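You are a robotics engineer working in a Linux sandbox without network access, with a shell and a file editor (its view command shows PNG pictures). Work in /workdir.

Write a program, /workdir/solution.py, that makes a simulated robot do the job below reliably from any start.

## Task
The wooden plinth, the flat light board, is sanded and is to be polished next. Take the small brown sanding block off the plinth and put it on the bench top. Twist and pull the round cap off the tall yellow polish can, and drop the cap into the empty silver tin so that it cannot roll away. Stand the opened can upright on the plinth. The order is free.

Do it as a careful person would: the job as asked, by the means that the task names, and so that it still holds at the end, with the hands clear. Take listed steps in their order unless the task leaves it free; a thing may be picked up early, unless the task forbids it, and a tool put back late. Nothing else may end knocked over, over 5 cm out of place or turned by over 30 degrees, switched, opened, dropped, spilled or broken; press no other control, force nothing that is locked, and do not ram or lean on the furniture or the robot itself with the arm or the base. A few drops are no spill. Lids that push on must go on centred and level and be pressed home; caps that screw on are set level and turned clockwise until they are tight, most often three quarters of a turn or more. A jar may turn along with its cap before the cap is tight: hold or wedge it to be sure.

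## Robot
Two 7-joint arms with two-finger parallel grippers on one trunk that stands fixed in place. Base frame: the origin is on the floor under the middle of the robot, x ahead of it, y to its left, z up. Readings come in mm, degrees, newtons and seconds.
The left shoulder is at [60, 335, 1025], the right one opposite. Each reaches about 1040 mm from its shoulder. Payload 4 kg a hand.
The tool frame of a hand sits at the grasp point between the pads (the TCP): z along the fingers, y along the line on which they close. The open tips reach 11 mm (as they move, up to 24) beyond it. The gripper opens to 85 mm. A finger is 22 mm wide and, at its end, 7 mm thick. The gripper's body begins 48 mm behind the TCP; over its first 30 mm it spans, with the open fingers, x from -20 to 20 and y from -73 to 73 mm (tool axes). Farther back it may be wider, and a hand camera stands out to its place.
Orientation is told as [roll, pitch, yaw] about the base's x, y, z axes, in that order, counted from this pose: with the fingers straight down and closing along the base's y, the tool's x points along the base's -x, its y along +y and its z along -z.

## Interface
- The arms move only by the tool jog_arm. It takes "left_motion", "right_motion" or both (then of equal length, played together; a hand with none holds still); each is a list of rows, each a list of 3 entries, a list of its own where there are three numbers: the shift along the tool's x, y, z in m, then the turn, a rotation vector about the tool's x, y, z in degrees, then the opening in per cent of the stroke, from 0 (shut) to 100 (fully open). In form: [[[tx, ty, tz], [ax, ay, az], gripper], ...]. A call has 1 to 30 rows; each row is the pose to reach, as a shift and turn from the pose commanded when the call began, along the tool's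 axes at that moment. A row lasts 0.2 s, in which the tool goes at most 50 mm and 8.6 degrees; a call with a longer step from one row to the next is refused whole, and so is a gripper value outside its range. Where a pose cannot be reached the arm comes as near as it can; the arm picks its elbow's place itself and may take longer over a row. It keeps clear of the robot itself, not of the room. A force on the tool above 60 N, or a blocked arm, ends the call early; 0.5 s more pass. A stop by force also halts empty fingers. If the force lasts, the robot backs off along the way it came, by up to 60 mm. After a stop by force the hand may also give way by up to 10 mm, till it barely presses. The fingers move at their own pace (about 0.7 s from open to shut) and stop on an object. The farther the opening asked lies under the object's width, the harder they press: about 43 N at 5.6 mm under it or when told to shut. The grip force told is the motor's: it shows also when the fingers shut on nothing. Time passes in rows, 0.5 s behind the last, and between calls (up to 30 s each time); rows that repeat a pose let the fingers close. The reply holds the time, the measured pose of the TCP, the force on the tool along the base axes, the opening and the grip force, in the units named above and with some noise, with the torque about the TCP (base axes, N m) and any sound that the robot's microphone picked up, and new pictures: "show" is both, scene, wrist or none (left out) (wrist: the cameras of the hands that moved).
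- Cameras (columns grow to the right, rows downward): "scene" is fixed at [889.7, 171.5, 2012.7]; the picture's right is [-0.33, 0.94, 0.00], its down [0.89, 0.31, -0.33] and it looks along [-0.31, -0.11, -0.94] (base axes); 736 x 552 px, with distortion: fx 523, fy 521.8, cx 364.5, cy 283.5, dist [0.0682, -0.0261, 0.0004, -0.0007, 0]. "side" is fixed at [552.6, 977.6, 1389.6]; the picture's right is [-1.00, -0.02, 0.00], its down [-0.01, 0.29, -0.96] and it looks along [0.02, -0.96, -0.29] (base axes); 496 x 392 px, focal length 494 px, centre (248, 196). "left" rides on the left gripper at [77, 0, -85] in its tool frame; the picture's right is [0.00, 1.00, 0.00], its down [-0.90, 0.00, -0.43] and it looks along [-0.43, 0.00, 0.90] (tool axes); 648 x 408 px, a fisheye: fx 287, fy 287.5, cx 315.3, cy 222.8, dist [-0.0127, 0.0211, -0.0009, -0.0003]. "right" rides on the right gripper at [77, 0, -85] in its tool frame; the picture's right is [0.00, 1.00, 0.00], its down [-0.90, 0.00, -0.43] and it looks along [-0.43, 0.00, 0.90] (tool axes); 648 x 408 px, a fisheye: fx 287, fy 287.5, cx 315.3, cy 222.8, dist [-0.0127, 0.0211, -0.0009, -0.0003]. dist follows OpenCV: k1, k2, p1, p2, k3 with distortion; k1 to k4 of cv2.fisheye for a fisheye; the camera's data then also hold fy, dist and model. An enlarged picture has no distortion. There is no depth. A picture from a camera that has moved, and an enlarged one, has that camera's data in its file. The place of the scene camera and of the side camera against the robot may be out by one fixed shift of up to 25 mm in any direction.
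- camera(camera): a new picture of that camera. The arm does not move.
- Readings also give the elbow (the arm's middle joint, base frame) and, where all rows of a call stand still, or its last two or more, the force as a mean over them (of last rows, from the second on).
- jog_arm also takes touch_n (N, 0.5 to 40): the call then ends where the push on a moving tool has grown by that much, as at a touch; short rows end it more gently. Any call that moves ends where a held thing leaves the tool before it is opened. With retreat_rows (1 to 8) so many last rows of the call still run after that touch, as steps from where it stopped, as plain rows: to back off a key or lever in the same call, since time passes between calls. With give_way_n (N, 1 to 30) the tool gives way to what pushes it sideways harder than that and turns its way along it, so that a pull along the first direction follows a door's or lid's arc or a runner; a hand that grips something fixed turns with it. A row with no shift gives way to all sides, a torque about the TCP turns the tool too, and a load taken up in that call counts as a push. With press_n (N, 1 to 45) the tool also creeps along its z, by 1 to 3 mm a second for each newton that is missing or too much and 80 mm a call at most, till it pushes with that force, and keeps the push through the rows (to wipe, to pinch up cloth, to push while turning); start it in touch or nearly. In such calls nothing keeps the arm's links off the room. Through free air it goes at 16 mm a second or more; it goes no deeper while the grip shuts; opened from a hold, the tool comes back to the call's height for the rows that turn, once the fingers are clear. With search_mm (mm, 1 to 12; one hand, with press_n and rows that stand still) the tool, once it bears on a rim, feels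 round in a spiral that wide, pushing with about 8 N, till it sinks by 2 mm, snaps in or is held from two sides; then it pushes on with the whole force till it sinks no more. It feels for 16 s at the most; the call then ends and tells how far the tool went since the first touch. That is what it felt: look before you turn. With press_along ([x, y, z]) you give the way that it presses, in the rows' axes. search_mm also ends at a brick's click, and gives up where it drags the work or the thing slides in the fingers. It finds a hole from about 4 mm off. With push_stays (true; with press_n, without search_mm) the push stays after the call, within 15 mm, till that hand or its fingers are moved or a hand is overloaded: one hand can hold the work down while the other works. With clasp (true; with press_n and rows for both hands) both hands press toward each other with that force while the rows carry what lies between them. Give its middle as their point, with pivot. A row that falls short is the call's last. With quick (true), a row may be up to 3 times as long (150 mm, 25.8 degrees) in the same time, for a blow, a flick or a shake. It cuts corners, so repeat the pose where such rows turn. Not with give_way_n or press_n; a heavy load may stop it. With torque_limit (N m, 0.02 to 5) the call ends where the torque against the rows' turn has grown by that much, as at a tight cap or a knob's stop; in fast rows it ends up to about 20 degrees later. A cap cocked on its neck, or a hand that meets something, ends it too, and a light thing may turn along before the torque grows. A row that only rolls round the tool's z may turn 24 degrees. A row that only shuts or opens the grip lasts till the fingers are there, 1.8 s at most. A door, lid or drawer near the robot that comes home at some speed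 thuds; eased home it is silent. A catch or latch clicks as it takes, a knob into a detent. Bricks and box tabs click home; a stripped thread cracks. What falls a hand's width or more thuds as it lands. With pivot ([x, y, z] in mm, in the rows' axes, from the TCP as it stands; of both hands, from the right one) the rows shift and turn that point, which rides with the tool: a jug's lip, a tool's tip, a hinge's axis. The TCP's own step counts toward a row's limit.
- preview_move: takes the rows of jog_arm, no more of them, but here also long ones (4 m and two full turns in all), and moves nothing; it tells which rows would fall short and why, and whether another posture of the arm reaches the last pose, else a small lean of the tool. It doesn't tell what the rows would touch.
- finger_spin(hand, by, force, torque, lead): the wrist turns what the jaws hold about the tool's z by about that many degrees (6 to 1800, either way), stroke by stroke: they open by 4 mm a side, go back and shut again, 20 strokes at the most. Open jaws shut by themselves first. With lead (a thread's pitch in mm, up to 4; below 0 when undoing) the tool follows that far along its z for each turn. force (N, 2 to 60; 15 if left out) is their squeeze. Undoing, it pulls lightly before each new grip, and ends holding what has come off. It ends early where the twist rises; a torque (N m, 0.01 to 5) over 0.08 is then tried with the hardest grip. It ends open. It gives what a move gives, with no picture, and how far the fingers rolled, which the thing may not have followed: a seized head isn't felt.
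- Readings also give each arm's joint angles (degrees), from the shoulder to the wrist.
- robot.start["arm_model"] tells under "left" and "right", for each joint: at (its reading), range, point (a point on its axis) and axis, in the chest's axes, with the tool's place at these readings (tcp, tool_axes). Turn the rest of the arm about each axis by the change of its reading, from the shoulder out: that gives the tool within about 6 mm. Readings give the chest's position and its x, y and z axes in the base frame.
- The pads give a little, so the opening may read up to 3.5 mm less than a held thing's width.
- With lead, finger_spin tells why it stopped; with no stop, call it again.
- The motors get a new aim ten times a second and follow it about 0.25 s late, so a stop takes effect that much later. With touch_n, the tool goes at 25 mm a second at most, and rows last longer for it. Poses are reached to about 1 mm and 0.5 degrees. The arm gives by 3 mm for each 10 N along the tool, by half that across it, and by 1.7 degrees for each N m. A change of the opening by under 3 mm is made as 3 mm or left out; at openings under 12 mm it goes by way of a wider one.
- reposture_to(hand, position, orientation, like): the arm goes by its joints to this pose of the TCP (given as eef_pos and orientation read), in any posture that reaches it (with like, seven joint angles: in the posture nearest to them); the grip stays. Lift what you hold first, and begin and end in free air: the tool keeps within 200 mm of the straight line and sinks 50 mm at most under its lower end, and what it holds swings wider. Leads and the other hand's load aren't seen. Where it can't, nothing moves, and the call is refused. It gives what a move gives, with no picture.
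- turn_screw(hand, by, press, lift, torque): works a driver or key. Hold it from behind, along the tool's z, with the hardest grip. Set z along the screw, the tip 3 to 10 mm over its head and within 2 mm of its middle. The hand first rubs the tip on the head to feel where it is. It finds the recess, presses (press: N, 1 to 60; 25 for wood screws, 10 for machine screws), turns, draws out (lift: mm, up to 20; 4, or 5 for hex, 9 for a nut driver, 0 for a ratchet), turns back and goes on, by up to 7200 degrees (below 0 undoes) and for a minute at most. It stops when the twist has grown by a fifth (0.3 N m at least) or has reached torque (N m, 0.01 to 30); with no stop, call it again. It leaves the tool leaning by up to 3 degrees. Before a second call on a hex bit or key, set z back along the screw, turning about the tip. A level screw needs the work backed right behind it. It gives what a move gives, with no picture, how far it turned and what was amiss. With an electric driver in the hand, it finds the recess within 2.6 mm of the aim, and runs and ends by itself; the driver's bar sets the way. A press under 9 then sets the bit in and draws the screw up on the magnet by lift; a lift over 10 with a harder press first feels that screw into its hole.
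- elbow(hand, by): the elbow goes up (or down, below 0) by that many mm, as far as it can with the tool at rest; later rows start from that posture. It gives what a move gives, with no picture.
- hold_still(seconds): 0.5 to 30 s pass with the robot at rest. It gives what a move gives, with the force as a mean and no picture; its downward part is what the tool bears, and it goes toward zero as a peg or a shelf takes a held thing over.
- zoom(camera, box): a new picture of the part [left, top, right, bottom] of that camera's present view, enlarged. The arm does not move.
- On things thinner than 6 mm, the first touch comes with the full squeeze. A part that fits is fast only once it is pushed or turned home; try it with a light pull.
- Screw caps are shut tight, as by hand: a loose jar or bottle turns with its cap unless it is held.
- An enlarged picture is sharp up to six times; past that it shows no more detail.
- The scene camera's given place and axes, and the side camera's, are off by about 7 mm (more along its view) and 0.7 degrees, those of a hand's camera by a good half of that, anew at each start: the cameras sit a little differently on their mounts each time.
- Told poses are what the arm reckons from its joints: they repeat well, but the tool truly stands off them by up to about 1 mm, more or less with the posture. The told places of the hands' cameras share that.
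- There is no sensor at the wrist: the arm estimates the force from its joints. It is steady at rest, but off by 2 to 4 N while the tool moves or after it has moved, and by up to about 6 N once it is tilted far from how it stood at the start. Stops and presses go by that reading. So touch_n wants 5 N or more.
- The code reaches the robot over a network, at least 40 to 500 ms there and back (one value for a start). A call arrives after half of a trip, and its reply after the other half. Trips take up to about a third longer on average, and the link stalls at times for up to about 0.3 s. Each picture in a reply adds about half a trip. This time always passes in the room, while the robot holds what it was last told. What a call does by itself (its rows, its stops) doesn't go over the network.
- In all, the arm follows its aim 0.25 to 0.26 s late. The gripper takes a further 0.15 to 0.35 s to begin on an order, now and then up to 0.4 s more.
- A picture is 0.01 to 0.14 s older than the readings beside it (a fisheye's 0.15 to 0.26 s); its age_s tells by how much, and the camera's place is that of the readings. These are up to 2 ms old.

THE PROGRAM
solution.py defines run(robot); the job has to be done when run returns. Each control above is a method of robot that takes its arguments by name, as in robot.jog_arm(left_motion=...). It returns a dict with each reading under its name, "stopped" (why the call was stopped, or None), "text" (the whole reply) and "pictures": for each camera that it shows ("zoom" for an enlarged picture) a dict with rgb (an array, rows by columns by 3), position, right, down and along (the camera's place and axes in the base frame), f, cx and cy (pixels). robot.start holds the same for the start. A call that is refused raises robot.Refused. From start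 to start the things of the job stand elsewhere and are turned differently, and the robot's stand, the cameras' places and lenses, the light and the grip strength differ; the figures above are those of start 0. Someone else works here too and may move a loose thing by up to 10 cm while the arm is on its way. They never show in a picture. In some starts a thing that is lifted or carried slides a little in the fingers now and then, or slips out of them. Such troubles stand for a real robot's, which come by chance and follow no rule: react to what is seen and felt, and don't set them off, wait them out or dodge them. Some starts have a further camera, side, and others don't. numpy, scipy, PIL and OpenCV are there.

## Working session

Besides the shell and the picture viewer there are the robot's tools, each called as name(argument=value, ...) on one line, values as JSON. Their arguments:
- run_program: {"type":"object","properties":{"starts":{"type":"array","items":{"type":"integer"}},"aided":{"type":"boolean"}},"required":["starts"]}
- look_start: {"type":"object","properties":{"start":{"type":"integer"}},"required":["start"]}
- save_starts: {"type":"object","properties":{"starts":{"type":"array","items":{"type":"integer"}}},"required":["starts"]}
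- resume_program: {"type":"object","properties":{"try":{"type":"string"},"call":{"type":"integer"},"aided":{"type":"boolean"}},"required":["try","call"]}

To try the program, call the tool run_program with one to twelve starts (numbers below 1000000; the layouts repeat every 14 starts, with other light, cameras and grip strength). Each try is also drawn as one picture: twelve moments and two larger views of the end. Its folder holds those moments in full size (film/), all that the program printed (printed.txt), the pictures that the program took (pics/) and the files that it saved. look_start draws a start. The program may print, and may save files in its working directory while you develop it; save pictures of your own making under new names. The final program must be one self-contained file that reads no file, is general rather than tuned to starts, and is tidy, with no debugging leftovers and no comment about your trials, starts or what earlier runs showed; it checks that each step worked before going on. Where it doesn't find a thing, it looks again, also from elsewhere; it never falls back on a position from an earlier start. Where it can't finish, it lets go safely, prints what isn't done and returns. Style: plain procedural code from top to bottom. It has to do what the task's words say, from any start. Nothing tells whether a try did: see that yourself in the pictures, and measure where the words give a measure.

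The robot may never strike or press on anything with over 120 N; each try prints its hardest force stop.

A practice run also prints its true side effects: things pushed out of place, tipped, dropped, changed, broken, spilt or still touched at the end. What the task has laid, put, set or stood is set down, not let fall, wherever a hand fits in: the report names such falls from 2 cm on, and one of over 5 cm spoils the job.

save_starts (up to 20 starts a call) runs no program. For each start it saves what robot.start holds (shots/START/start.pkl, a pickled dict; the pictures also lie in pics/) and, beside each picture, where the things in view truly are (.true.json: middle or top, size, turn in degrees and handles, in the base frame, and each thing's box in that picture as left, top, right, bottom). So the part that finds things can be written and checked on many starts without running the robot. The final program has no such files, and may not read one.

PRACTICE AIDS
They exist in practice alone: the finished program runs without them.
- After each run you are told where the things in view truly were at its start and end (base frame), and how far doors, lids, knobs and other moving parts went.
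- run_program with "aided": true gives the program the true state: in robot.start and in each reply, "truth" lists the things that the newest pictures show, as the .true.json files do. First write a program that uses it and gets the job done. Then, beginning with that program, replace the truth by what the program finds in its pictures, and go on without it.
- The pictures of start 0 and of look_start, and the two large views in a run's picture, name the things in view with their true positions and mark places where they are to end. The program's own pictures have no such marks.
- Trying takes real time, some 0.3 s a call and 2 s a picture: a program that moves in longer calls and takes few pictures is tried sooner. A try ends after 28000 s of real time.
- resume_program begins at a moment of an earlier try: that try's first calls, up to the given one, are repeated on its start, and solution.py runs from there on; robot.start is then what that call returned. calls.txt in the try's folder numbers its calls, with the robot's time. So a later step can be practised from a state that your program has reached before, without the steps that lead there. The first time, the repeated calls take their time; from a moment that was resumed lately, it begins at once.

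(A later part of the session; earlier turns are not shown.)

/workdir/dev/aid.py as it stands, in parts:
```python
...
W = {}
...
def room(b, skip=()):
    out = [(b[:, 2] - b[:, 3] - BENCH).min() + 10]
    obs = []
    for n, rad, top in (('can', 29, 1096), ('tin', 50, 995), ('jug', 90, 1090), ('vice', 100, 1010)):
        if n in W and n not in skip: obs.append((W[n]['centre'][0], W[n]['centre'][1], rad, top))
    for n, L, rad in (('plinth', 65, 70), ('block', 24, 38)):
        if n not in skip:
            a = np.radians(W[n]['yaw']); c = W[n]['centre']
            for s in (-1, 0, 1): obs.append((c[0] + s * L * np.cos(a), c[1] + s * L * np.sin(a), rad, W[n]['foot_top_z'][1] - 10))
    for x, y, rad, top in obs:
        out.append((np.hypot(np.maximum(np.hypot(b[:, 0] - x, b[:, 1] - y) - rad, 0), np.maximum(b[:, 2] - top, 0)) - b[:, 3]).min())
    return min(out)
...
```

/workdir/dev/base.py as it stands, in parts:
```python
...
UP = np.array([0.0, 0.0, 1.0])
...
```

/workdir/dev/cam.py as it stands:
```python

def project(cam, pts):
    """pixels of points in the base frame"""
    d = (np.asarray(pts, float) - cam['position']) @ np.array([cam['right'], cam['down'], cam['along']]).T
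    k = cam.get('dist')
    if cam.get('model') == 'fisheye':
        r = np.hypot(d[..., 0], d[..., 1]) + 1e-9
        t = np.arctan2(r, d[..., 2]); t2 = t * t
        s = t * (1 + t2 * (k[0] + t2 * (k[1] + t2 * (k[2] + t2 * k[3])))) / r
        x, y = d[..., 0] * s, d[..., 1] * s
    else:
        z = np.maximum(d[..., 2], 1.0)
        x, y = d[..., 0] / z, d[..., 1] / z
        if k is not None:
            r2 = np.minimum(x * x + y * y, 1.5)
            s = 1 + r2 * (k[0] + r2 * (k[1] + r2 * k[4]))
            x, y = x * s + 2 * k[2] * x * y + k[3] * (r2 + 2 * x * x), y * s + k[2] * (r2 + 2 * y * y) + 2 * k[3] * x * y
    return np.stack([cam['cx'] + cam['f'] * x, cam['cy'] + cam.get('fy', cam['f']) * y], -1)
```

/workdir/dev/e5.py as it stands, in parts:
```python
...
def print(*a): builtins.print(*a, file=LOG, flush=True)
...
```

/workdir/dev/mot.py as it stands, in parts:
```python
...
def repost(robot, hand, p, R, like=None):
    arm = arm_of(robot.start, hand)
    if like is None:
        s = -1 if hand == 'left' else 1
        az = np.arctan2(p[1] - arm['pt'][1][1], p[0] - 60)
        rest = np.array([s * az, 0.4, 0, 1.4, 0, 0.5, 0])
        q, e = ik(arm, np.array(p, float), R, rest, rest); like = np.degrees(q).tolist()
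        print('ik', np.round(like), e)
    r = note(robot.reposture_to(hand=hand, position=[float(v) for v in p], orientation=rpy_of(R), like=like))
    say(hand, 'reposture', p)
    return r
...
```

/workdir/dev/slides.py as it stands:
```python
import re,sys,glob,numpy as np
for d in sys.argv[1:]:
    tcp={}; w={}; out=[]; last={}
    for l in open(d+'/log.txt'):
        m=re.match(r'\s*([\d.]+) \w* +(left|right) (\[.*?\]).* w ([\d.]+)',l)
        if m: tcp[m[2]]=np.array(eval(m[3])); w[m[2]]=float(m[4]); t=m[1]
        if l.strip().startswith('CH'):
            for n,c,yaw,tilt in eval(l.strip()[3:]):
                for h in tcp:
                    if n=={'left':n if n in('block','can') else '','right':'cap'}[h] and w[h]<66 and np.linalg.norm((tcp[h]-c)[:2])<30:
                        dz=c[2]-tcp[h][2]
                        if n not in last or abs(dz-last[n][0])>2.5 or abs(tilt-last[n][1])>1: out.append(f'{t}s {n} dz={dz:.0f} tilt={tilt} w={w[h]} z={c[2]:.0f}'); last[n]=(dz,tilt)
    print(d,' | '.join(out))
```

View /workdir/view/a.png

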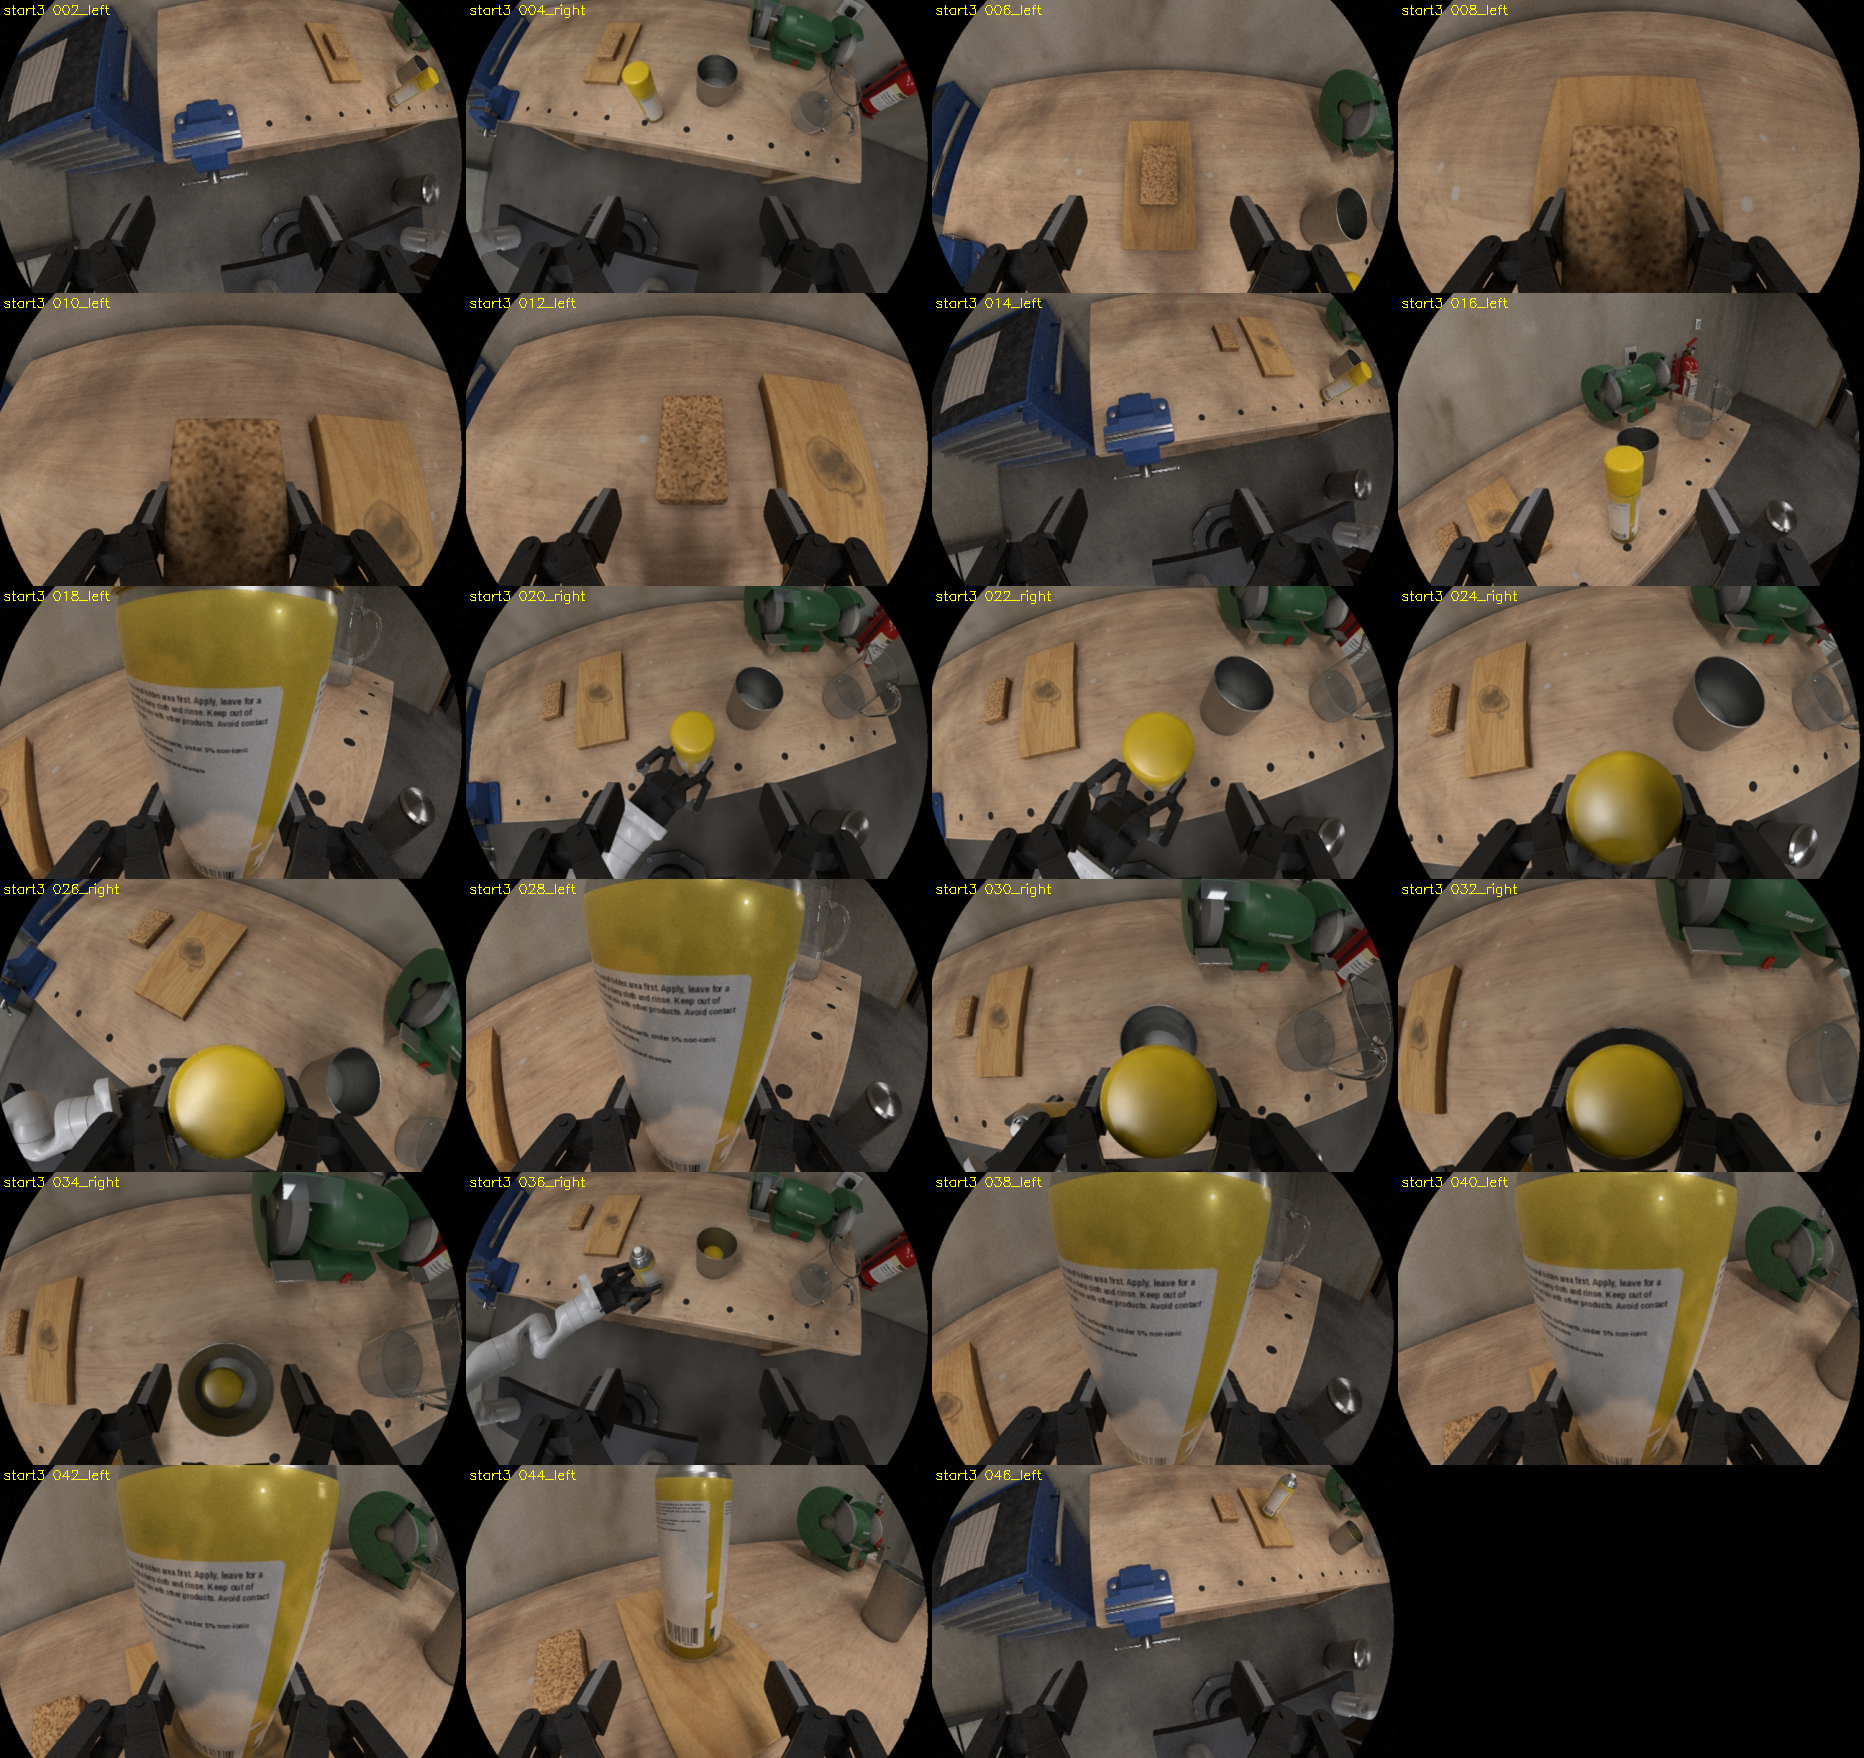

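```bash
cd /workdir; python3 - <<'E'
import json,glob
for s in range(14):
    T={}
    for f in sorted(glob.glob(f'shots/{s}/pics/*.true.json')):
        for t in json.load(open(f))['things']: T[t['name']]=t
    o=f'{s:2d} '
    for n in ['side bench top','vice jaw','wooden plinth','furniture polish can','quench tin','water jug']:
        t=T.get(n)
        o+= ('%s %s%s | '%(n.split()[-1][:6],[int(v) for v in (t.get('centre') or t.get('top'))[:2]], ' y%d'%t['yaw'] if n in('wooden plinth','water jug') else '') if t else n.split()[-1]+' - | ')
    print(o,[k for k in T if k not in ['side bench top','vice jaw','wooden plinth','furniture polish can','quench tin','water jug','lid','small sanding block','vice screw bar']])
E
cat dev/base.py dev/cam.py > /tmp/lib.py
cat > dev/t_top.py <<'E'
exec(open('/tmp/lib.py').read())
import pickle,sys
xs,ys=np.meshgrid(np.arange(1250,350,-3.),np.arange(700,-1200,-3.),indexing='ij')
out=[]
for f in sys.argv[1:]:
    r=pickle.load(open(f,'rb'))
    for n,c in r['pictures'].items():
        if n=='side': continue
        uv=project(c,np.stack([xs,ys,0*xs+880],-1)).astype(np.float32)
        im=cv2.remap(c['rgb'][...,::-1],uv[...,0],uv[...,1],cv2.INTER_LINEAR)
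        for y in (254,304,-994): cv2.line(im,(int((700-y)/3),0),(int((700-y)/3),300),(0,255,0))
        for x in (534,1142): cv2.line(im,(0,int((1250-x)/3)),(700,int((1250-x)/3)),(0,255,0))
        out.append(im)
while len(out)%2: out.append(0*out[0])
cv2.imwrite('view/a.png',np.vstack([np.hstack(out[i:i+2]) for i in range(0,len(out),2)]))
E
python3 dev/t_top.py runs/006_start0/look00{2,3,4}*.pkl runs/006_start3/look00{2,3,4}*.pkl runs/006_start5/look00{2,4}*.pkl
```

```text
 0 top [838, -370] | jaw [533, 370] | plinth [820, 110] y-180 | can [568, -172] | tin [850, -258] | jug - |  []
 1 top [838, -320] | jaw [533, 420] | plinth [820, 231] y180 | can [845, 106] | tin [669, -223] | jug - |  []
 2 top [838, -320] | jaw - | plinth [820, -6] y180 | can [835, -230] | tin [636, -491] | jug - |  []
 3 top [838, -320] | jaw - | plinth [820, -52] y180 | can [613, -252] | tin [711, -404] | jug - |  []
 4 top [788, -320] | jaw [483, 420] | plinth [770, 214] y180 | can [742, 56] | tin [617, -252] | jug - |  []
 5 top [888, -320] | jaw - | plinth [870, -34] y180 | can [609, -110] | tin [669, -494] | jug - |  []
 6 top [838, -370] | jaw [533, 370] | plinth [820, 105] y180 | can [659, -48] | tin [771, -171] | jug - |  []
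 7 top [838, -370] | jaw [533, 370] | plinth [820, 202] y-180 | can [659, -119] | tin [661, -267] | jug - |  []
 8 top [838, -370] | jaw [533, 370] | plinth [878, 50] y180 | can [645, -86] | tin [811, -336] | jug - |  []
 9 top [788, -320] | jaw - | plinth [770, 48] y-180 | can [692, -214] | tin [722, -365] | jug - |  []
10 top [838, -370] | jaw [533, 370] | plinth [820, 2] y180 | can [755, -160] | tin [783, -271] | jug - |  []
11 top [838, -320] | jaw [533, 420] | plinth [820, 232] y180 | can [855, -40] | tin [685, -173] | jug - |  []
12 top [888, -320] | jaw [583, 420] | plinth [870, 212] y180 | can [667, -19] | tin [930, -274] | jug - |  []
13 top [838, -370] | jaw [533, 370] | plinth [785, 50] y-180 | can [756, -323] | tin [622, -244] | jug - |  []
```

View /workdir/view/a.png

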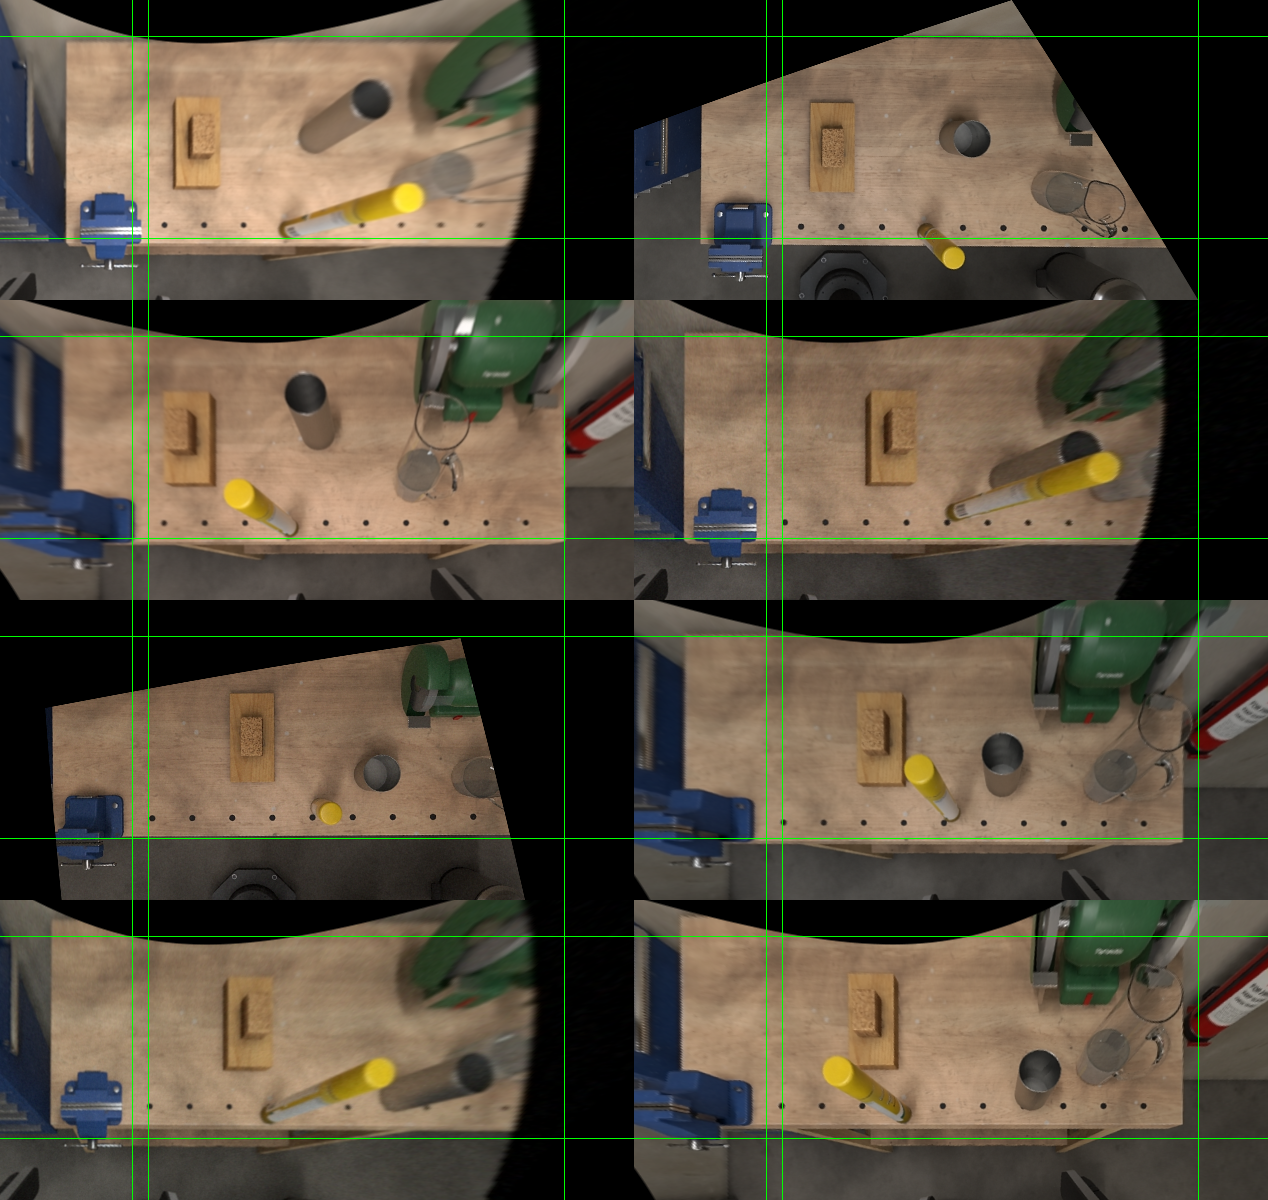

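```bash
cd /workdir; grep -h "can plan" runs/006_start*/log.txt | tr '\n' ' '; cat > dev/t_col.py <<'E'
exec(open('/tmp/lib.py').read())
import pickle,sys,glob
import matplotlib
matplotlib.use('Agg'); import matplotlib.pyplot as plt
E
python3 dev/t_col.py; cat > dev/t_col.py <<'E'
exec(open('/tmp/lib.py').read())
import pickle,sys,glob
rng=np.random.default_rng(0)
def feats(c):
    f=cv2.GaussianBlur(c['rgb'].astype(np.float32),(0,0),0.8)+4
    l=np.log(f); L=np.log(c['rgb'].astype(np.float32)[...,:2].mean(2)+8)
    hp=cv2.GaussianBlur(L,(0,0),0.7)-cv2.GaussianBlur(L,(0,0),2.5)
    return np.dstack([l[...,0]-l[...,1],l[...,1]-l[...,2],l[...,1],cv2.GaussianBlur(np.abs(hp),(0,0),2.5)])
def pick(F,c,p):
    uv=np.round(project(c,p)).astype(int); ok=(uv[:,0]>=0)&(uv[:,0]<F.shape[1])&(uv[:,1]>=0)&(uv[:,1]<F.shape[0])
    return F[uv[ok,1],uv[ok,0]]
def rect(c,a,b,z,n=400): return np.c_[c[0]+rng.uniform(-a,a,n),c[1]+rng.uniform(-b,b,n),np.full(n,z)]
def disc(c,r,z,n=400):
    a=rng.uniform(0,7,n); q=r*np.sqrt(rng.uniform(0,1,n)); return np.c_[c[0]+q*np.cos(a),c[1]+q*np.sin(a),np.full(n,z)]
for s in range(12):
  for k in ('002_left','004_right','003_scene','006_left'):
    r=pickle.load(open(f'runs/006_start{s}/look{k}.pkl','rb')); c=list(r['pictures'].values())[0]; W=r['W']; F=feats(c)
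    B=pick(F,c,rect([820,-200],230,450,880,3000)); B=B[B[:,2]>3]; b=np.median(B,0); b[3]=0
    p=np.array(W['plinth']['centre'])
    o=f'{s:2d} {k[4:]:5s} ref {b[0]:.2f} {b[1]:.2f} {b[2]:.1f} T{np.median(B[:,3])*100:.1f}'
    for n,P in (('pl',np.r_[rect(p+[100,0,0],18,45,905),rect(p-[100,0,0],18,45,905)]),('cork',rect(W['block']['centre'],40,18,935)),('cap',disc(W['cap']['centre'],18,1096)),('tin',disc(W['tin']['centre'],35,995))):
        X=pick(F,c,P)
        if len(X)<20: continue
        m=np.median(X,0)-b; o+=f' | {n} {m[0]:5.2f} {m[1]:5.2f} {m[2]:5.2f} T{m[3]*100:.1f}'
    print(o)
E
python3 dev/t_col.py; python3 dev/slides.py runs/006_start1/log.txt 2>&1 | head -40
```

```text
can plan 40.46841432338181 can plan 35.435925183059965 can plan 30.46926351727616 can plan 40.46841432338181 can plan 40.46841432338181 can plan 40.46841432338181 can plan 40.46841432338181 can plan 40.46841432338181 can plan 40.46841432338181 can plan 40.46841432338181 can plan 40.46841432338181  0 left  ref 0.19 0.21 5.1 T1.4 | pl  0.06  0.20  0.01 T1.0 | cork  0.08  0.17 -0.08 T2.2 | cap -0.05  0.57  0.19 T6.7 | tin -0.15 -0.15 -0.90 T10.8
 0 right ref 0.22 0.22 4.9 T1.2 | pl  0.07  0.21  0.02 T1.6 | cork  0.09  0.17 -0.08 T2.2 | cap -0.02  1.25  0.39 T0.6 | tin -0.18 -0.18 -0.88 T2.8
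 0 scene ref 0.17 0.19 4.8 T1.3 | pl  0.09  0.23  0.00 T1.4 | cork  0.10  0.19 -0.08 T4.9 | cap -0.00  1.18  0.34 T5.3 | tin -0.17 -0.17 -0.48 T2.2
 0 left  ref 0.19 0.20 4.9 T1.0 | pl  0.09  0.22 -0.04 T1.1 | cork  0.10  0.18 -0.16 T3.5 | tin -0.17 -0.17 -1.03 T1.9
 1 left  ref 0.19 0.21 4.9 T1.6 | pl  0.07  0.21  0.01 T1.7 | cork  0.08  0.16 -0.02 T4.3 | cap -0.01  1.08  0.34 T4.1 | tin -0.16 -0.18 -1.21 T7.5
 1 right ref 0.17 0.20 4.8 T1.5 | pl  0.05  0.22  0.02 T2.0 | cork  0.08  0.17 -0.03 T2.7 | cap -0.01  1.00  0.31 T7.1 | tin -0.18 -0.18 -0.84 T2.9
 1 scene ref 0.19 0.20 4.9 T1.1 | pl  0.09  0.22 -0.01 T1.2 | cork  0.10  0.18 -0.12 T4.1 | cap -0.01  0.81  0.30 T1.4 | tin -0.17 -0.16 -0.59 T3.9
 1 left  ref 0.20 0.21 4.8 T1.4 | pl  0.09  0.22 -0.10 T1.2 | cork  0.09  0.17 -0.13 T5.1 | cap -0.01  1.26  0.30 T0.3 | tin -0.16 -0.16 -1.23 T2.2
 2 left  ref 0.18 0.20 4.9 T1.5 | pl  0.06  0.20  0.00 T1.5 | cork  0.08  0.17 -0.06 T2.6 | cap -0.14  0.66 -0.60 T18.7 | tin -0.17 -0.18 -1.01 T10.2
 2 right ref 0.20 0.21 4.8 T1.2 | pl  0.07  0.22  0.00 T1.2 | cork  0.08  0.17 -0.03 T1.6 | cap -0.01  1.22  0.25 T0.7 | tin -0.18 -0.18 -0.60 T3.1
 2 scene ref 0.16 0.17 4.8 T1.3 | pl  0.09  0.23 -0.01 T1.4 | cork  0.09  0.19 -0.04 T5.0 | cap -0.00  0.65  0.23 T3.0 | tin -0.17 -0.15 -0.57 T2.3
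 2 left  ref 0.18 0.19 4.8 T1.3 | pl  0.09  0.22 -0.12 T1.3 | cork  0.10  0.17 -0.15 T4.9 | cap -0.01  1.19  0.33 T7.5 | tin -0.18 -0.19 -1.48 T11.3
 3 left  ref 0.20 0.23 4.8 T1.5 | pl  0.07  0.21  0.03 T1.8 | cork  0.07  0.17 -0.01 T2.5 | cap -0.01  1.25  0.33 T6.5 | tin -0.16 -0.16 -1.07 T12.1
 3 right ref 0.18 0.21 4.8 T1.2 | pl  0.07  0.21  0.02 T1.4 | cork  0.08  0.17 -0.02 T2.7 | cap -0.01  1.20  0.34 T0.8 | tin -0.18 -0.18 -0.70 T2.8
 3 scene ref 0.22 0.23 4.7 T1.4 | pl  0.09  0.24 -0.05 T1.7 | cork  0.09  0.18 -0.05 T5.2 | cap -0.02  0.86  0.34 T1.4 | tin -0.17 -0.17 -0.43 T3.1
 3 left  ref 0.20 0.22 4.7 T1.5 | pl  0.09  0.23 -0.06 T1.4 | cork  0.09  0.18 -0.07 T4.4 | cap -0.13 -0.16 -1.15 T5.1 | tin -0.18 -0.17 -1.15 T3.0
 4 left  ref 0.15 0.21 4.9 T1.6 | pl  0.07  0.21  0.04 T1.6 | cork  0.07  0.16  0.00 T3.7 | cap -0.01  1.19  0.33 T3.0 | tin -0.17 -0.17 -1.25 T9.8
 4 right ref 0.18 0.22 4.9 T1.3 | pl  0.06  0.24  0.05 T1.6 | cork  0.07  0.17  0.01 T2.3 | cap -0.01  1.18  0.33 T3.6 | tin -0.17 -0.18 -0.64 T2.3
 4 scene ref 0.19 0.20 4.8 T1.2 | pl  0.09  0.24 -0.05 T1.6 | cork  0.09  0.19 -0.19 T6.6 | cap -0.01  0.41  0.21 T3.0 | tin -0.16 -0.16 -0.38 T4.9
 4 left  ref 0.16 0.21 4.8 T1.4 | pl  0.09  0.22 -0.08 T1.3 | cork  0.09  0.17 -0.16 T4.5 | cap -0.01  1.29  0.33 T0.6 | tin -0.17 -0.17 -1.26 T4.1
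 5 left  ref 0.17 0.23 4.9 T1.3 | pl  0.07  0.21 -0.02 T1.5 | cork  0.08  0.16 -0.07 T1.8 | cap -0.01  1.20  0.33 T4.8 | tin -0.17 -0.17 -1.04 T10.2
 5 right ref 0.19 0.23 4.9 T1.3 | pl  0.07  0.21 -0.02 T1.8 | cork  0.08  0.16 -0.05 T2.9 | cap -0.01  1.30  0.33 T1.1 | tin -0.17 -0.18 -0.77 T2.4
 5 scene ref 0.19 0.21 4.8 T1.0 | pl  0.08  0.23 -0.03 T1.2 | cork  0.09  0.17 -0.09 T4.0 | cap -0.02  0.63  0.37 T2.6 | tin -0.18 -0.18 -0.43 T2.3
 5 left  ref 0.17 0.23 4.9 T1.2 | pl  0.09  0.22 -0.07 T1.1 | cork  0.09  0.17 -0.05 T3.3 | tin -0.17 -0.23 -3.33 T4.7
 6 left  ref 0.22 0.22 4.8 T1.6 | pl  0.07  0.21  0.01 T1.5 | cork  0.08  0.17 -0.07 T3.2 | cap -0.02  1.21  0.36 T11.3 | tin -0.16 -0.15 -1.07 T16.3
 6 right ref 0.18 0.21 4.8 T1.1 | pl  0.07  0.23  0.02 T1.5 | cork  0.08  0.19 -0.03 T2.6 | cap -0.01  1.26  0.38 T2.0 | tin -0.17 -0.18 -0.96 T2.4
 6 scene ref 0.21 0.22 4.7 T1.2 | pl  0.09  0.23 -0.08 T1.6 | cork  0.09  0.17 -0.09 T5.3 | cap -0.02  0.92  0.39 T1.2 | tin -0.19 -0.18 -0.24 T2.3
 6 left  ref 0.22 0.22 4.8 T1.3 | pl  0.09  0.23 -0.07 T1.2 | cork  0.10  0.18 -0.18 T4.6 | cap -0.16 -0.19 -1.90 T7.8 | tin -0.17 -0.17 -0.91 T1.5
 7 left  ref 0.20 0.22 4.9 T1.6 | pl  0.07  0.22  0.01 T1.6 | cork  0.08  0.17 -0.06 T3.6 | cap -0.02  1.22  0.36 T4.2 | tin -0.16 -0.17 -1.15 T11.3
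 7 right ref 0.12 0.15 4.8 T1.4 | pl  0.08  0.21 -0.03 T2.2 | cork  0.09  0.17 -0.10 T2.9 | cap -0.01  1.24  0.35 T1.6 | tin -0.18 -0.18 -0.67 T2.6
 7 scene ref 0.20 0.19 4.8 T1.4 | pl  0.09  0.23 -0.02 T1.5 | cork  0.10  0.19 -0.11 T4.1 | cap -0.02  1.05  0.36 T1.1 | tin -0.18 -0.17 -0.40 T3.3
 7 left  ref 0.20 0.22 4.9 T1.4 | pl  0.08  0.22 -0.05 T1.3 | cork  0.09  0.17 -0.12 T4.6 | cap -0.02  1.33  0.42 T9.5 | tin -0.02  1.07 -0.20 T5.4
 8 left  ref 0.23 0.22 4.7 T1.6 | pl  0.08  0.21 -0.01 T2.3 | cork  0.08  0.16 -0.07 T2.8 | cap -0.02  1.34  0.33 T4.2 | tin -0.16 -0.17 -1.20 T9.9
 8 right ref 0.22 0.22 5.0 T1.2 | pl  0.07  0.22 -0.04 T2.4 | cork  0.09  0.16 -0.10 T2.1 | cap -0.01  1.23  0.35 T1.4 | tin -0.17 -0.18 -0.73 T2.4
 8 scene ref 0.22 0.21 4.5 T1.2 | pl  0.08  0.22 -0.07 T1.7 | cork  0.10  0.19 -0.14 T5.8 | cap -0.02  0.96  0.30 T3.6 | tin -0.18 -0.18 -0.62 T3.5
 8 left  ref 0.24 0.21 4.5 T1.4 | pl  0.09  0.24 -0.03 T1.3 | cork  0.10  0.18 -0.11 T5.0 | tin -0.16 -0.16 -1.13 T1.8
 9 left  ref 0.20 0.22 4.9 T1.5 | pl  0.07  0.21  0.04 T1.3 | cork  0.07  0.16 -0.02 T3.5 | cap -0.01  1.15  0.33 T10.8 | tin  0.01  1.44  0.11 T6.8
 9 right ref 0.21 0.19 4.8 T1.4 | pl  0.07  0.21  0.05 T1.4 | cork  0.08  0.16 -0.03 T2.3 | cap -0.01  1.20  0.35 T1.0 | tin -0.18 -0.19 -0.72 T2.3
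 9 scene ref 0.22 0.19 4.7 T1.2 | pl  0.08  0.23 -0.01 T1.4 | cork  0.09  0.18 -0.10 T5.6 | cap -0.07  0.19  0.50 T0.6 | tin -0.18 -0.19 -0.00 T1.7
 9 left  ref 0.21 0.22 4.8 T1.2 | pl  0.09  0.23 -0.10 T1.2 | cork  0.10  0.18 -0.20 T4.6 | cap -0.01  1.42  0.38 T0.8 | tin -0.03  0.83 -0.10 T7.5
10 left  ref 0.17 0.22 4.8 T1.5 | pl  0.07  0.21  0.02 T1.5 | cork  0.07  0.16 -0.01 T2.6 | cap -0.01  1.10  0.30 T9.1 | tin  0.01  1.45 -0.00 T8.5
10 right ref 0.21 0.24 4.8 T1.1 | pl  0.05  0.23  0.09 T1.5 | cork  0.07  0.17 -0.04 T1.6 | cap -0.01  1.19  0.26 T2.7 | tin -0.18 -0.18 -0.81 T2.1
10 scene ref 0.22 0.23 5.0 T1.1 | pl  0.08  0.22 -0.01 T1.5 | cork  0.08  0.17 -0.09 T9.8 | cap  0.09  0.96 -0.23 T3.9 | tin -0.16 -0.16 -0.45 T3.3
10 left  ref 0.18 0.22 4.8 T1.4 | pl  0.09  0.23 -0.10 T1.3 | cork  0.10  0.18 -0.16 T4.4 | cap -0.01  1.34  0.34 T0.8 | tin -0.02  1.29  0.33 T7.6
11 left  ref 0.22 0.24 4.8 T1.6 | pl  0.08  0.21  0.02 T1.5 | cork  0.08  0.17 -0.02 T3.1 | cap -0.00  1.14  0.30 T3.5 | tin -0.16 -0.16 -1.14 T7.2
11 right ref 0.20 0.22 4.8 T1.4 | pl  0.08  0.21  0.00 T2.4 | cork  0.09  0.16 -0.05 T3.0 | cap -0.01  1.14  0.31 T4.1 | tin -0.17 -0.17 -0.93 T2.1
11 scene ref 0.25 0.24 4.8 T1.2 | pl  0.08  0.20 -0.08 T3.4 | cork  0.10  0.19 -0.12 T5.0 | cap  0.01  0.18  0.02 T4.2 | tin -0.11 -0.10 -0.45 T2.7
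11 left  ref 0.22 0.24 4.8 T1.5 | pl  0.09  0.22 -0.05 T1.2 | cork  0.10  0.17 -0.10 T4.0 | cap -0.00  1.25  0.33 T0.8 | tin -0.15 -0.16 -1.17 T2.5
Traceback (most recent call last):
  File "/workdir/dev/slides.py", line 4, in <module>
    for l in open(d+'/log.txt'):
             ~~~~^^^^^^^^^^^^^^
NotADirectoryError: [Errno 20] Not a directory: 'runs/006_start1/log.txt/log.txt'Traceback (most recent call last):
  File "/workdir/dev/t_col.py", line 3, in <module>
    import matplotlib
ModuleNotFoundError: No module named 'matplotlib'
```

```bash
cd /workdir; python3 dev/slides.py runs/006_start1 runs/006_start2 runs/004_start1 2>&1 | cut -c1-200 | head -60; cat > dev/t_cls.py <<'E'
exec(open('/tmp/lib.py').read())
import pickle,sys,glob
def ramp(x,a,b): return np.clip((x-a)/(b-a),0,1)
out=[]
for f in sys.argv[1:]:
    r=pickle.load(open(f,'rb')); c=list(r['pictures'].values())[0]
    im=c['rgb'].astype(np.float32)
    l=np.log(cv2.GaussianBlur(im,(0,0),1.0)+4); u=l[...,0]-l[...,1]; v=l[...,1]-l[...,2]
    m=(u>0.08)&(u<0.32)&(v>0.1)&(v<0.32)&(l[...,1]>4.2)
    u0,v0,l0=np.median(u[m]),np.median(v[m]),np.median(l[...,1][m])
    du,dv,dl=u-u0,v-v0,l[...,1]-l0
    L=np.log(im[...,:2].mean(2)+8)
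    hp=cv2.GaussianBlur(L,(0,0),0.7)-cv2.GaussianBlur(L,(0,0),2.5)
    T=cv2.medianBlur(np.clip(np.abs(hp)*2000,0,255).astype(np.uint8),9)/20
    a=np.dstack([ramp(-du-dv,0,0.35),ramp(dv,0,1),ramp(du,0,0.12)])*255
    b=np.dstack([ramp(T,0,5)]*3)*255
    row=np.hstack([im[...,::-1],a,b]).astype(np.uint8)
    out.append(cv2.resize(row,(1860,int(1860*row.shape[0]/row.shape[1])),interpolation=cv2.INTER_AREA))
cv2.imwrite('view/a.png',np.vstack(out))
E
python3 dev/t_cls.py runs/006_start9/look00{3,4,6}*.pkl runs/006_start10/look0{12,16}*.pkl
```

```text
runs/006_start1 40.9s block dz=-10 tilt=0 w=61.9 z=939 | 84.8s can dz=29 tilt=0 w=56.3 z=1017 | 91.2s can dz=-14 tilt=0 w=57.2 z=977 | 111.3s can dz=-9 tilt=2 w=56.3 z=981 | 111.3s cap dz=-2 tilt=2 w=
runs/006_start2 38.5s block dz=-9 tilt=0 w=62.1 z=939 | 85.1s can dz=30 tilt=0 w=56.4 z=1018 | 95.5s can dz=20 tilt=0 w=56.4 z=978 | 122.7s cap dz=-3 tilt=0 w=56.7 z=1129 | 154.2s can dz=-24 tilt=0 w=
Traceback (most recent call last):
  File "/workdir/dev/slides.py", line 4, in <module>
    for l in open(d+'/log.txt'):
             ~~~~^^^^^^^^^^^^^^
FileNotFoundError: [Errno 2] No such file or directory: 'runs/004_start1/log.txt'
```

View /workdir/view/a.png

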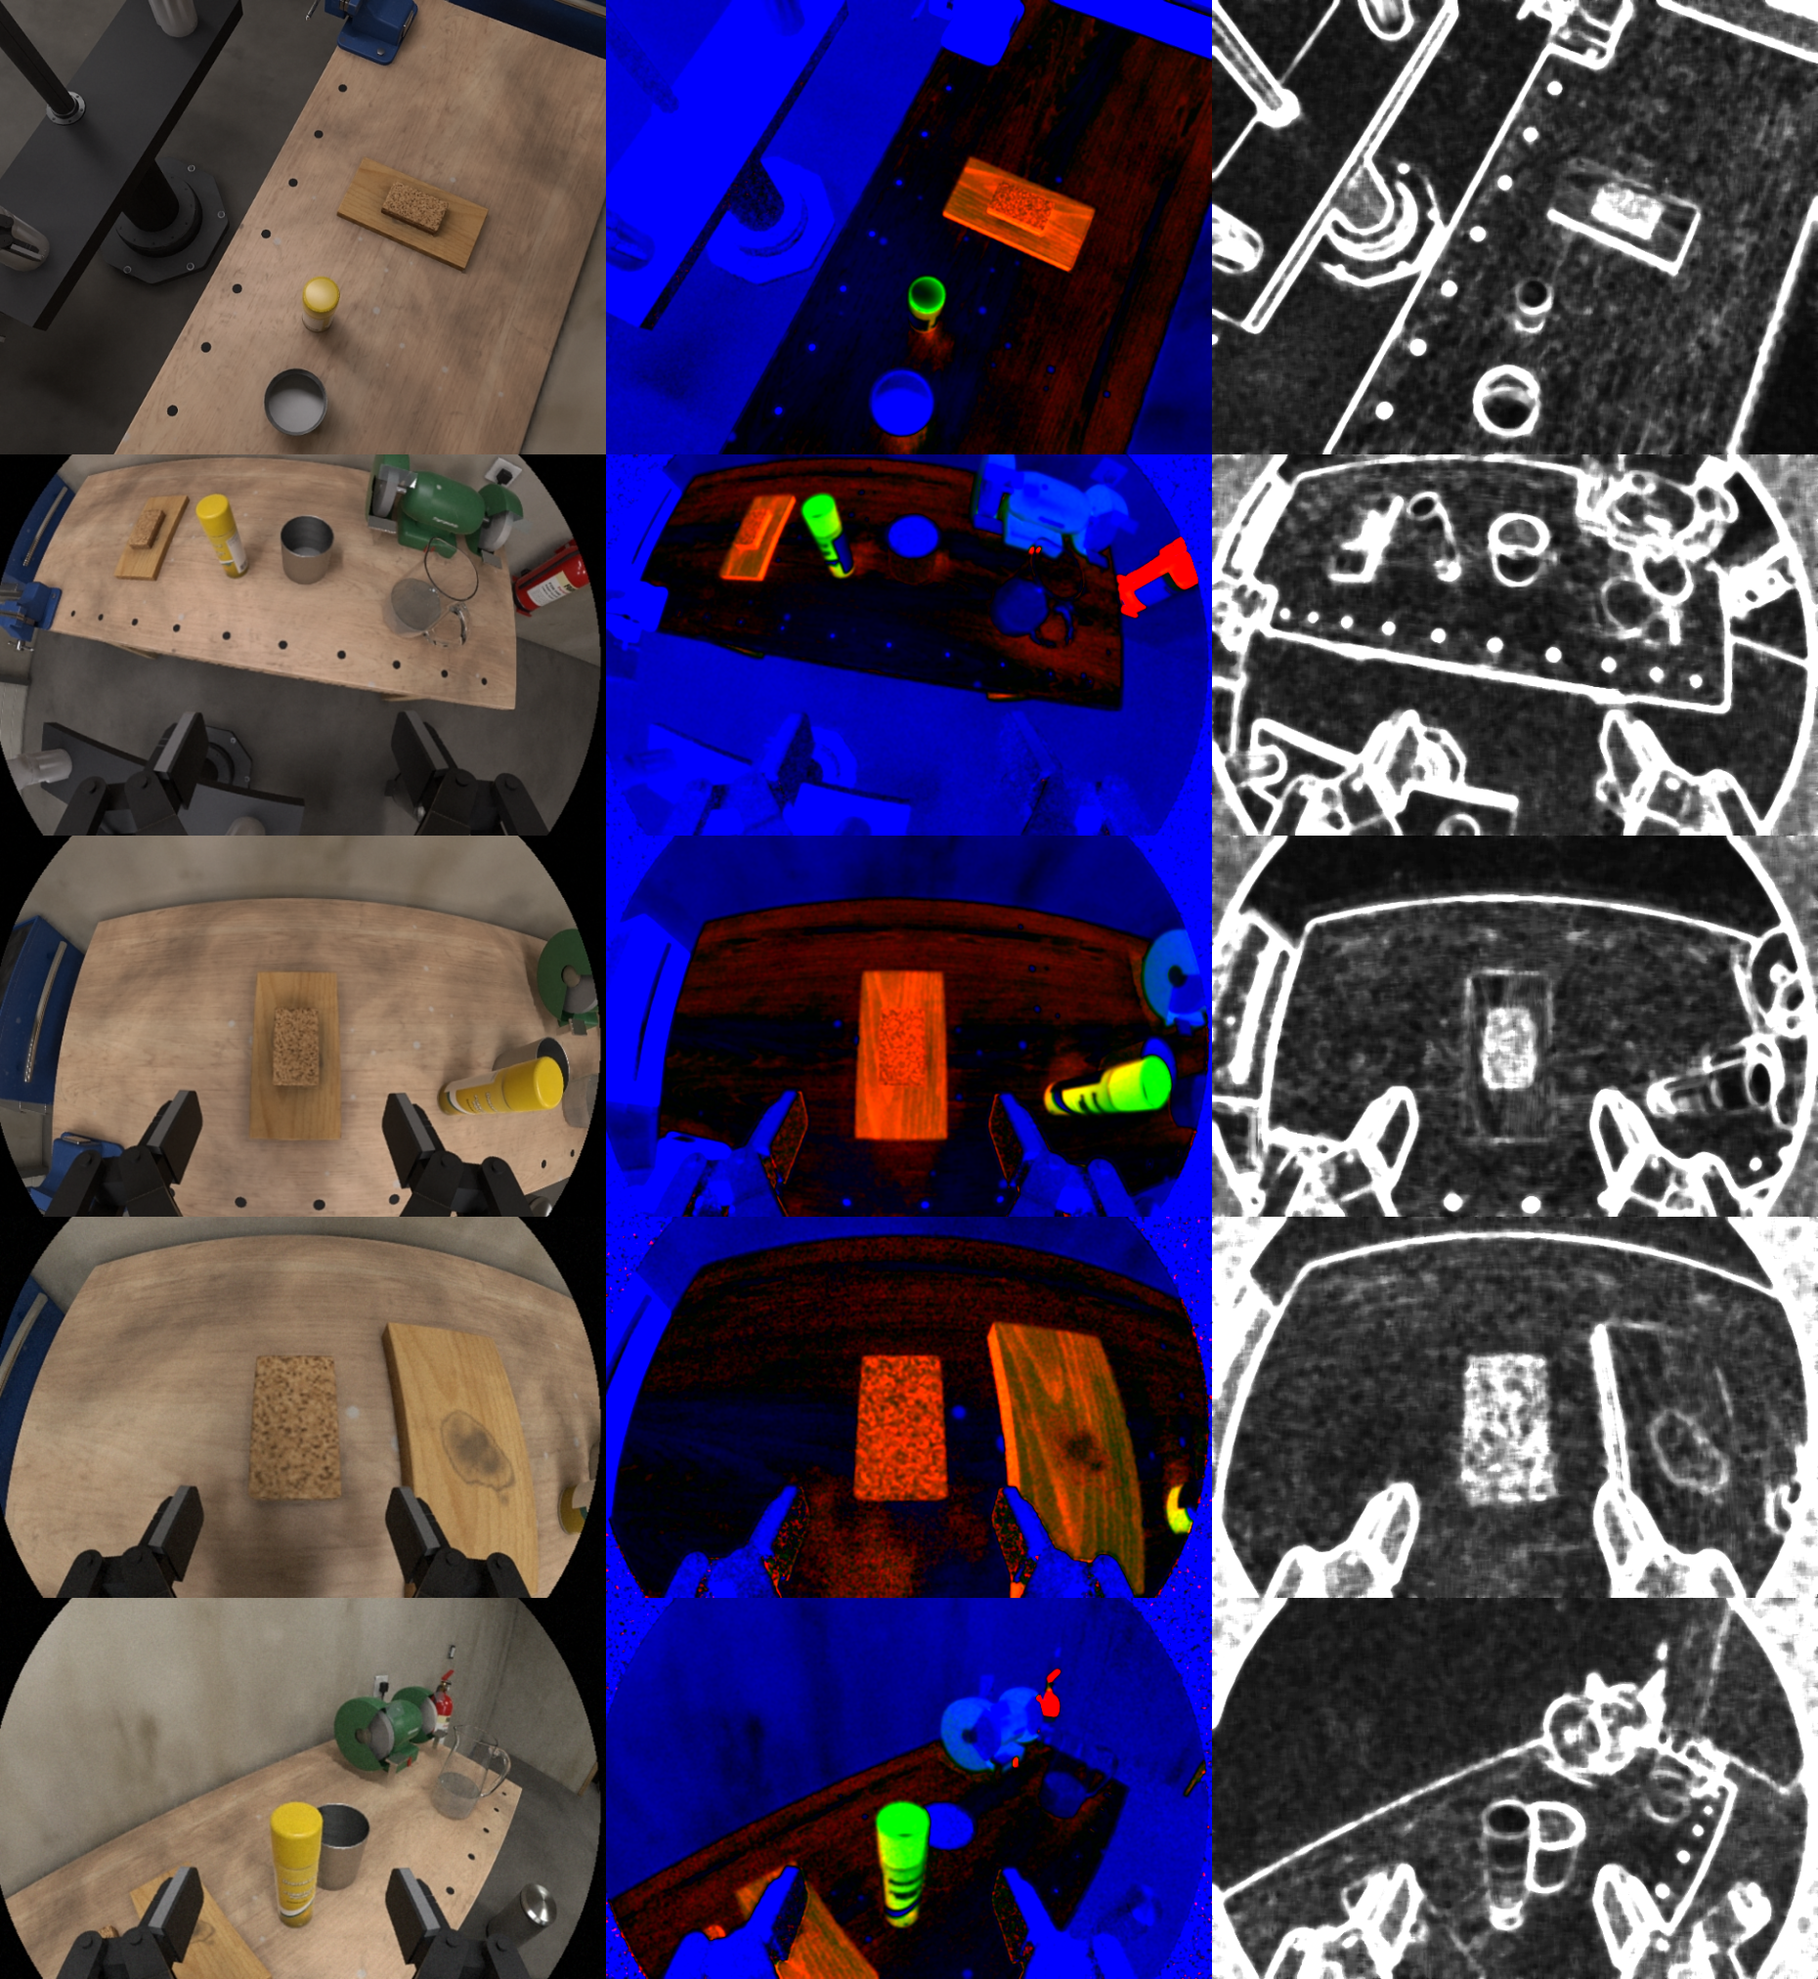

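```bash
cd /workdir; cat > dev/t_lab.py <<'E'
exec(open('/tmp/lib.py').read())
import pickle
out=[]
for f in ['runs/006_start3/look044_left.pkl','runs/006_start10/look016_left.pkl','runs/006_start3/look022_right.pkl','runs/006_start8/look018_left.pkl','runs/006_start3/look036_right.pkl','runs/006_start4/look016_left.pkl']:
    r=pickle.load(open(f,'rb')); c=list(r['pictures'].values())[0]; W=r['W']
    p=np.array(W['can']['centre']); z0=W['can']['foot_top_z'][0]
    a=c['position']-p; a[2]=0; a/=np.linalg.norm(a); b=np.cross(UP,a)
    # picture of the plane through the axis (left) and of the unrolled side (right)
    hh,ss=np.meshgrid(np.arange(235,-15,-0.4),np.arange(-45,45,0.4),indexing='ij')
    P=np.array([p[0],p[1],z0])+hh[...,None]*UP+ss[...,None]*b+np.sqrt(np.maximum(28.5**2-ss**2,0))[...,None]*a
    uv=project(c,P).astype(np.float32)
    im=cv2.remap(c['rgb'][...,::-1],uv[...,0],uv[...,1],cv2.INTER_LINEAR)
    for h in range(0,230,10):
        y=int((235-h)/0.4); cv2.line(im,(0,y),(12,y),(0,255,0)); cv2.putText(im,str(h),(14,y+4),0,0.35,(0,255,0))
    out.append(im)
cv2.imwrite('view/a.png',np.hstack(out))
E
python3 dev/t_lab.py
```

```text
(no output)
```

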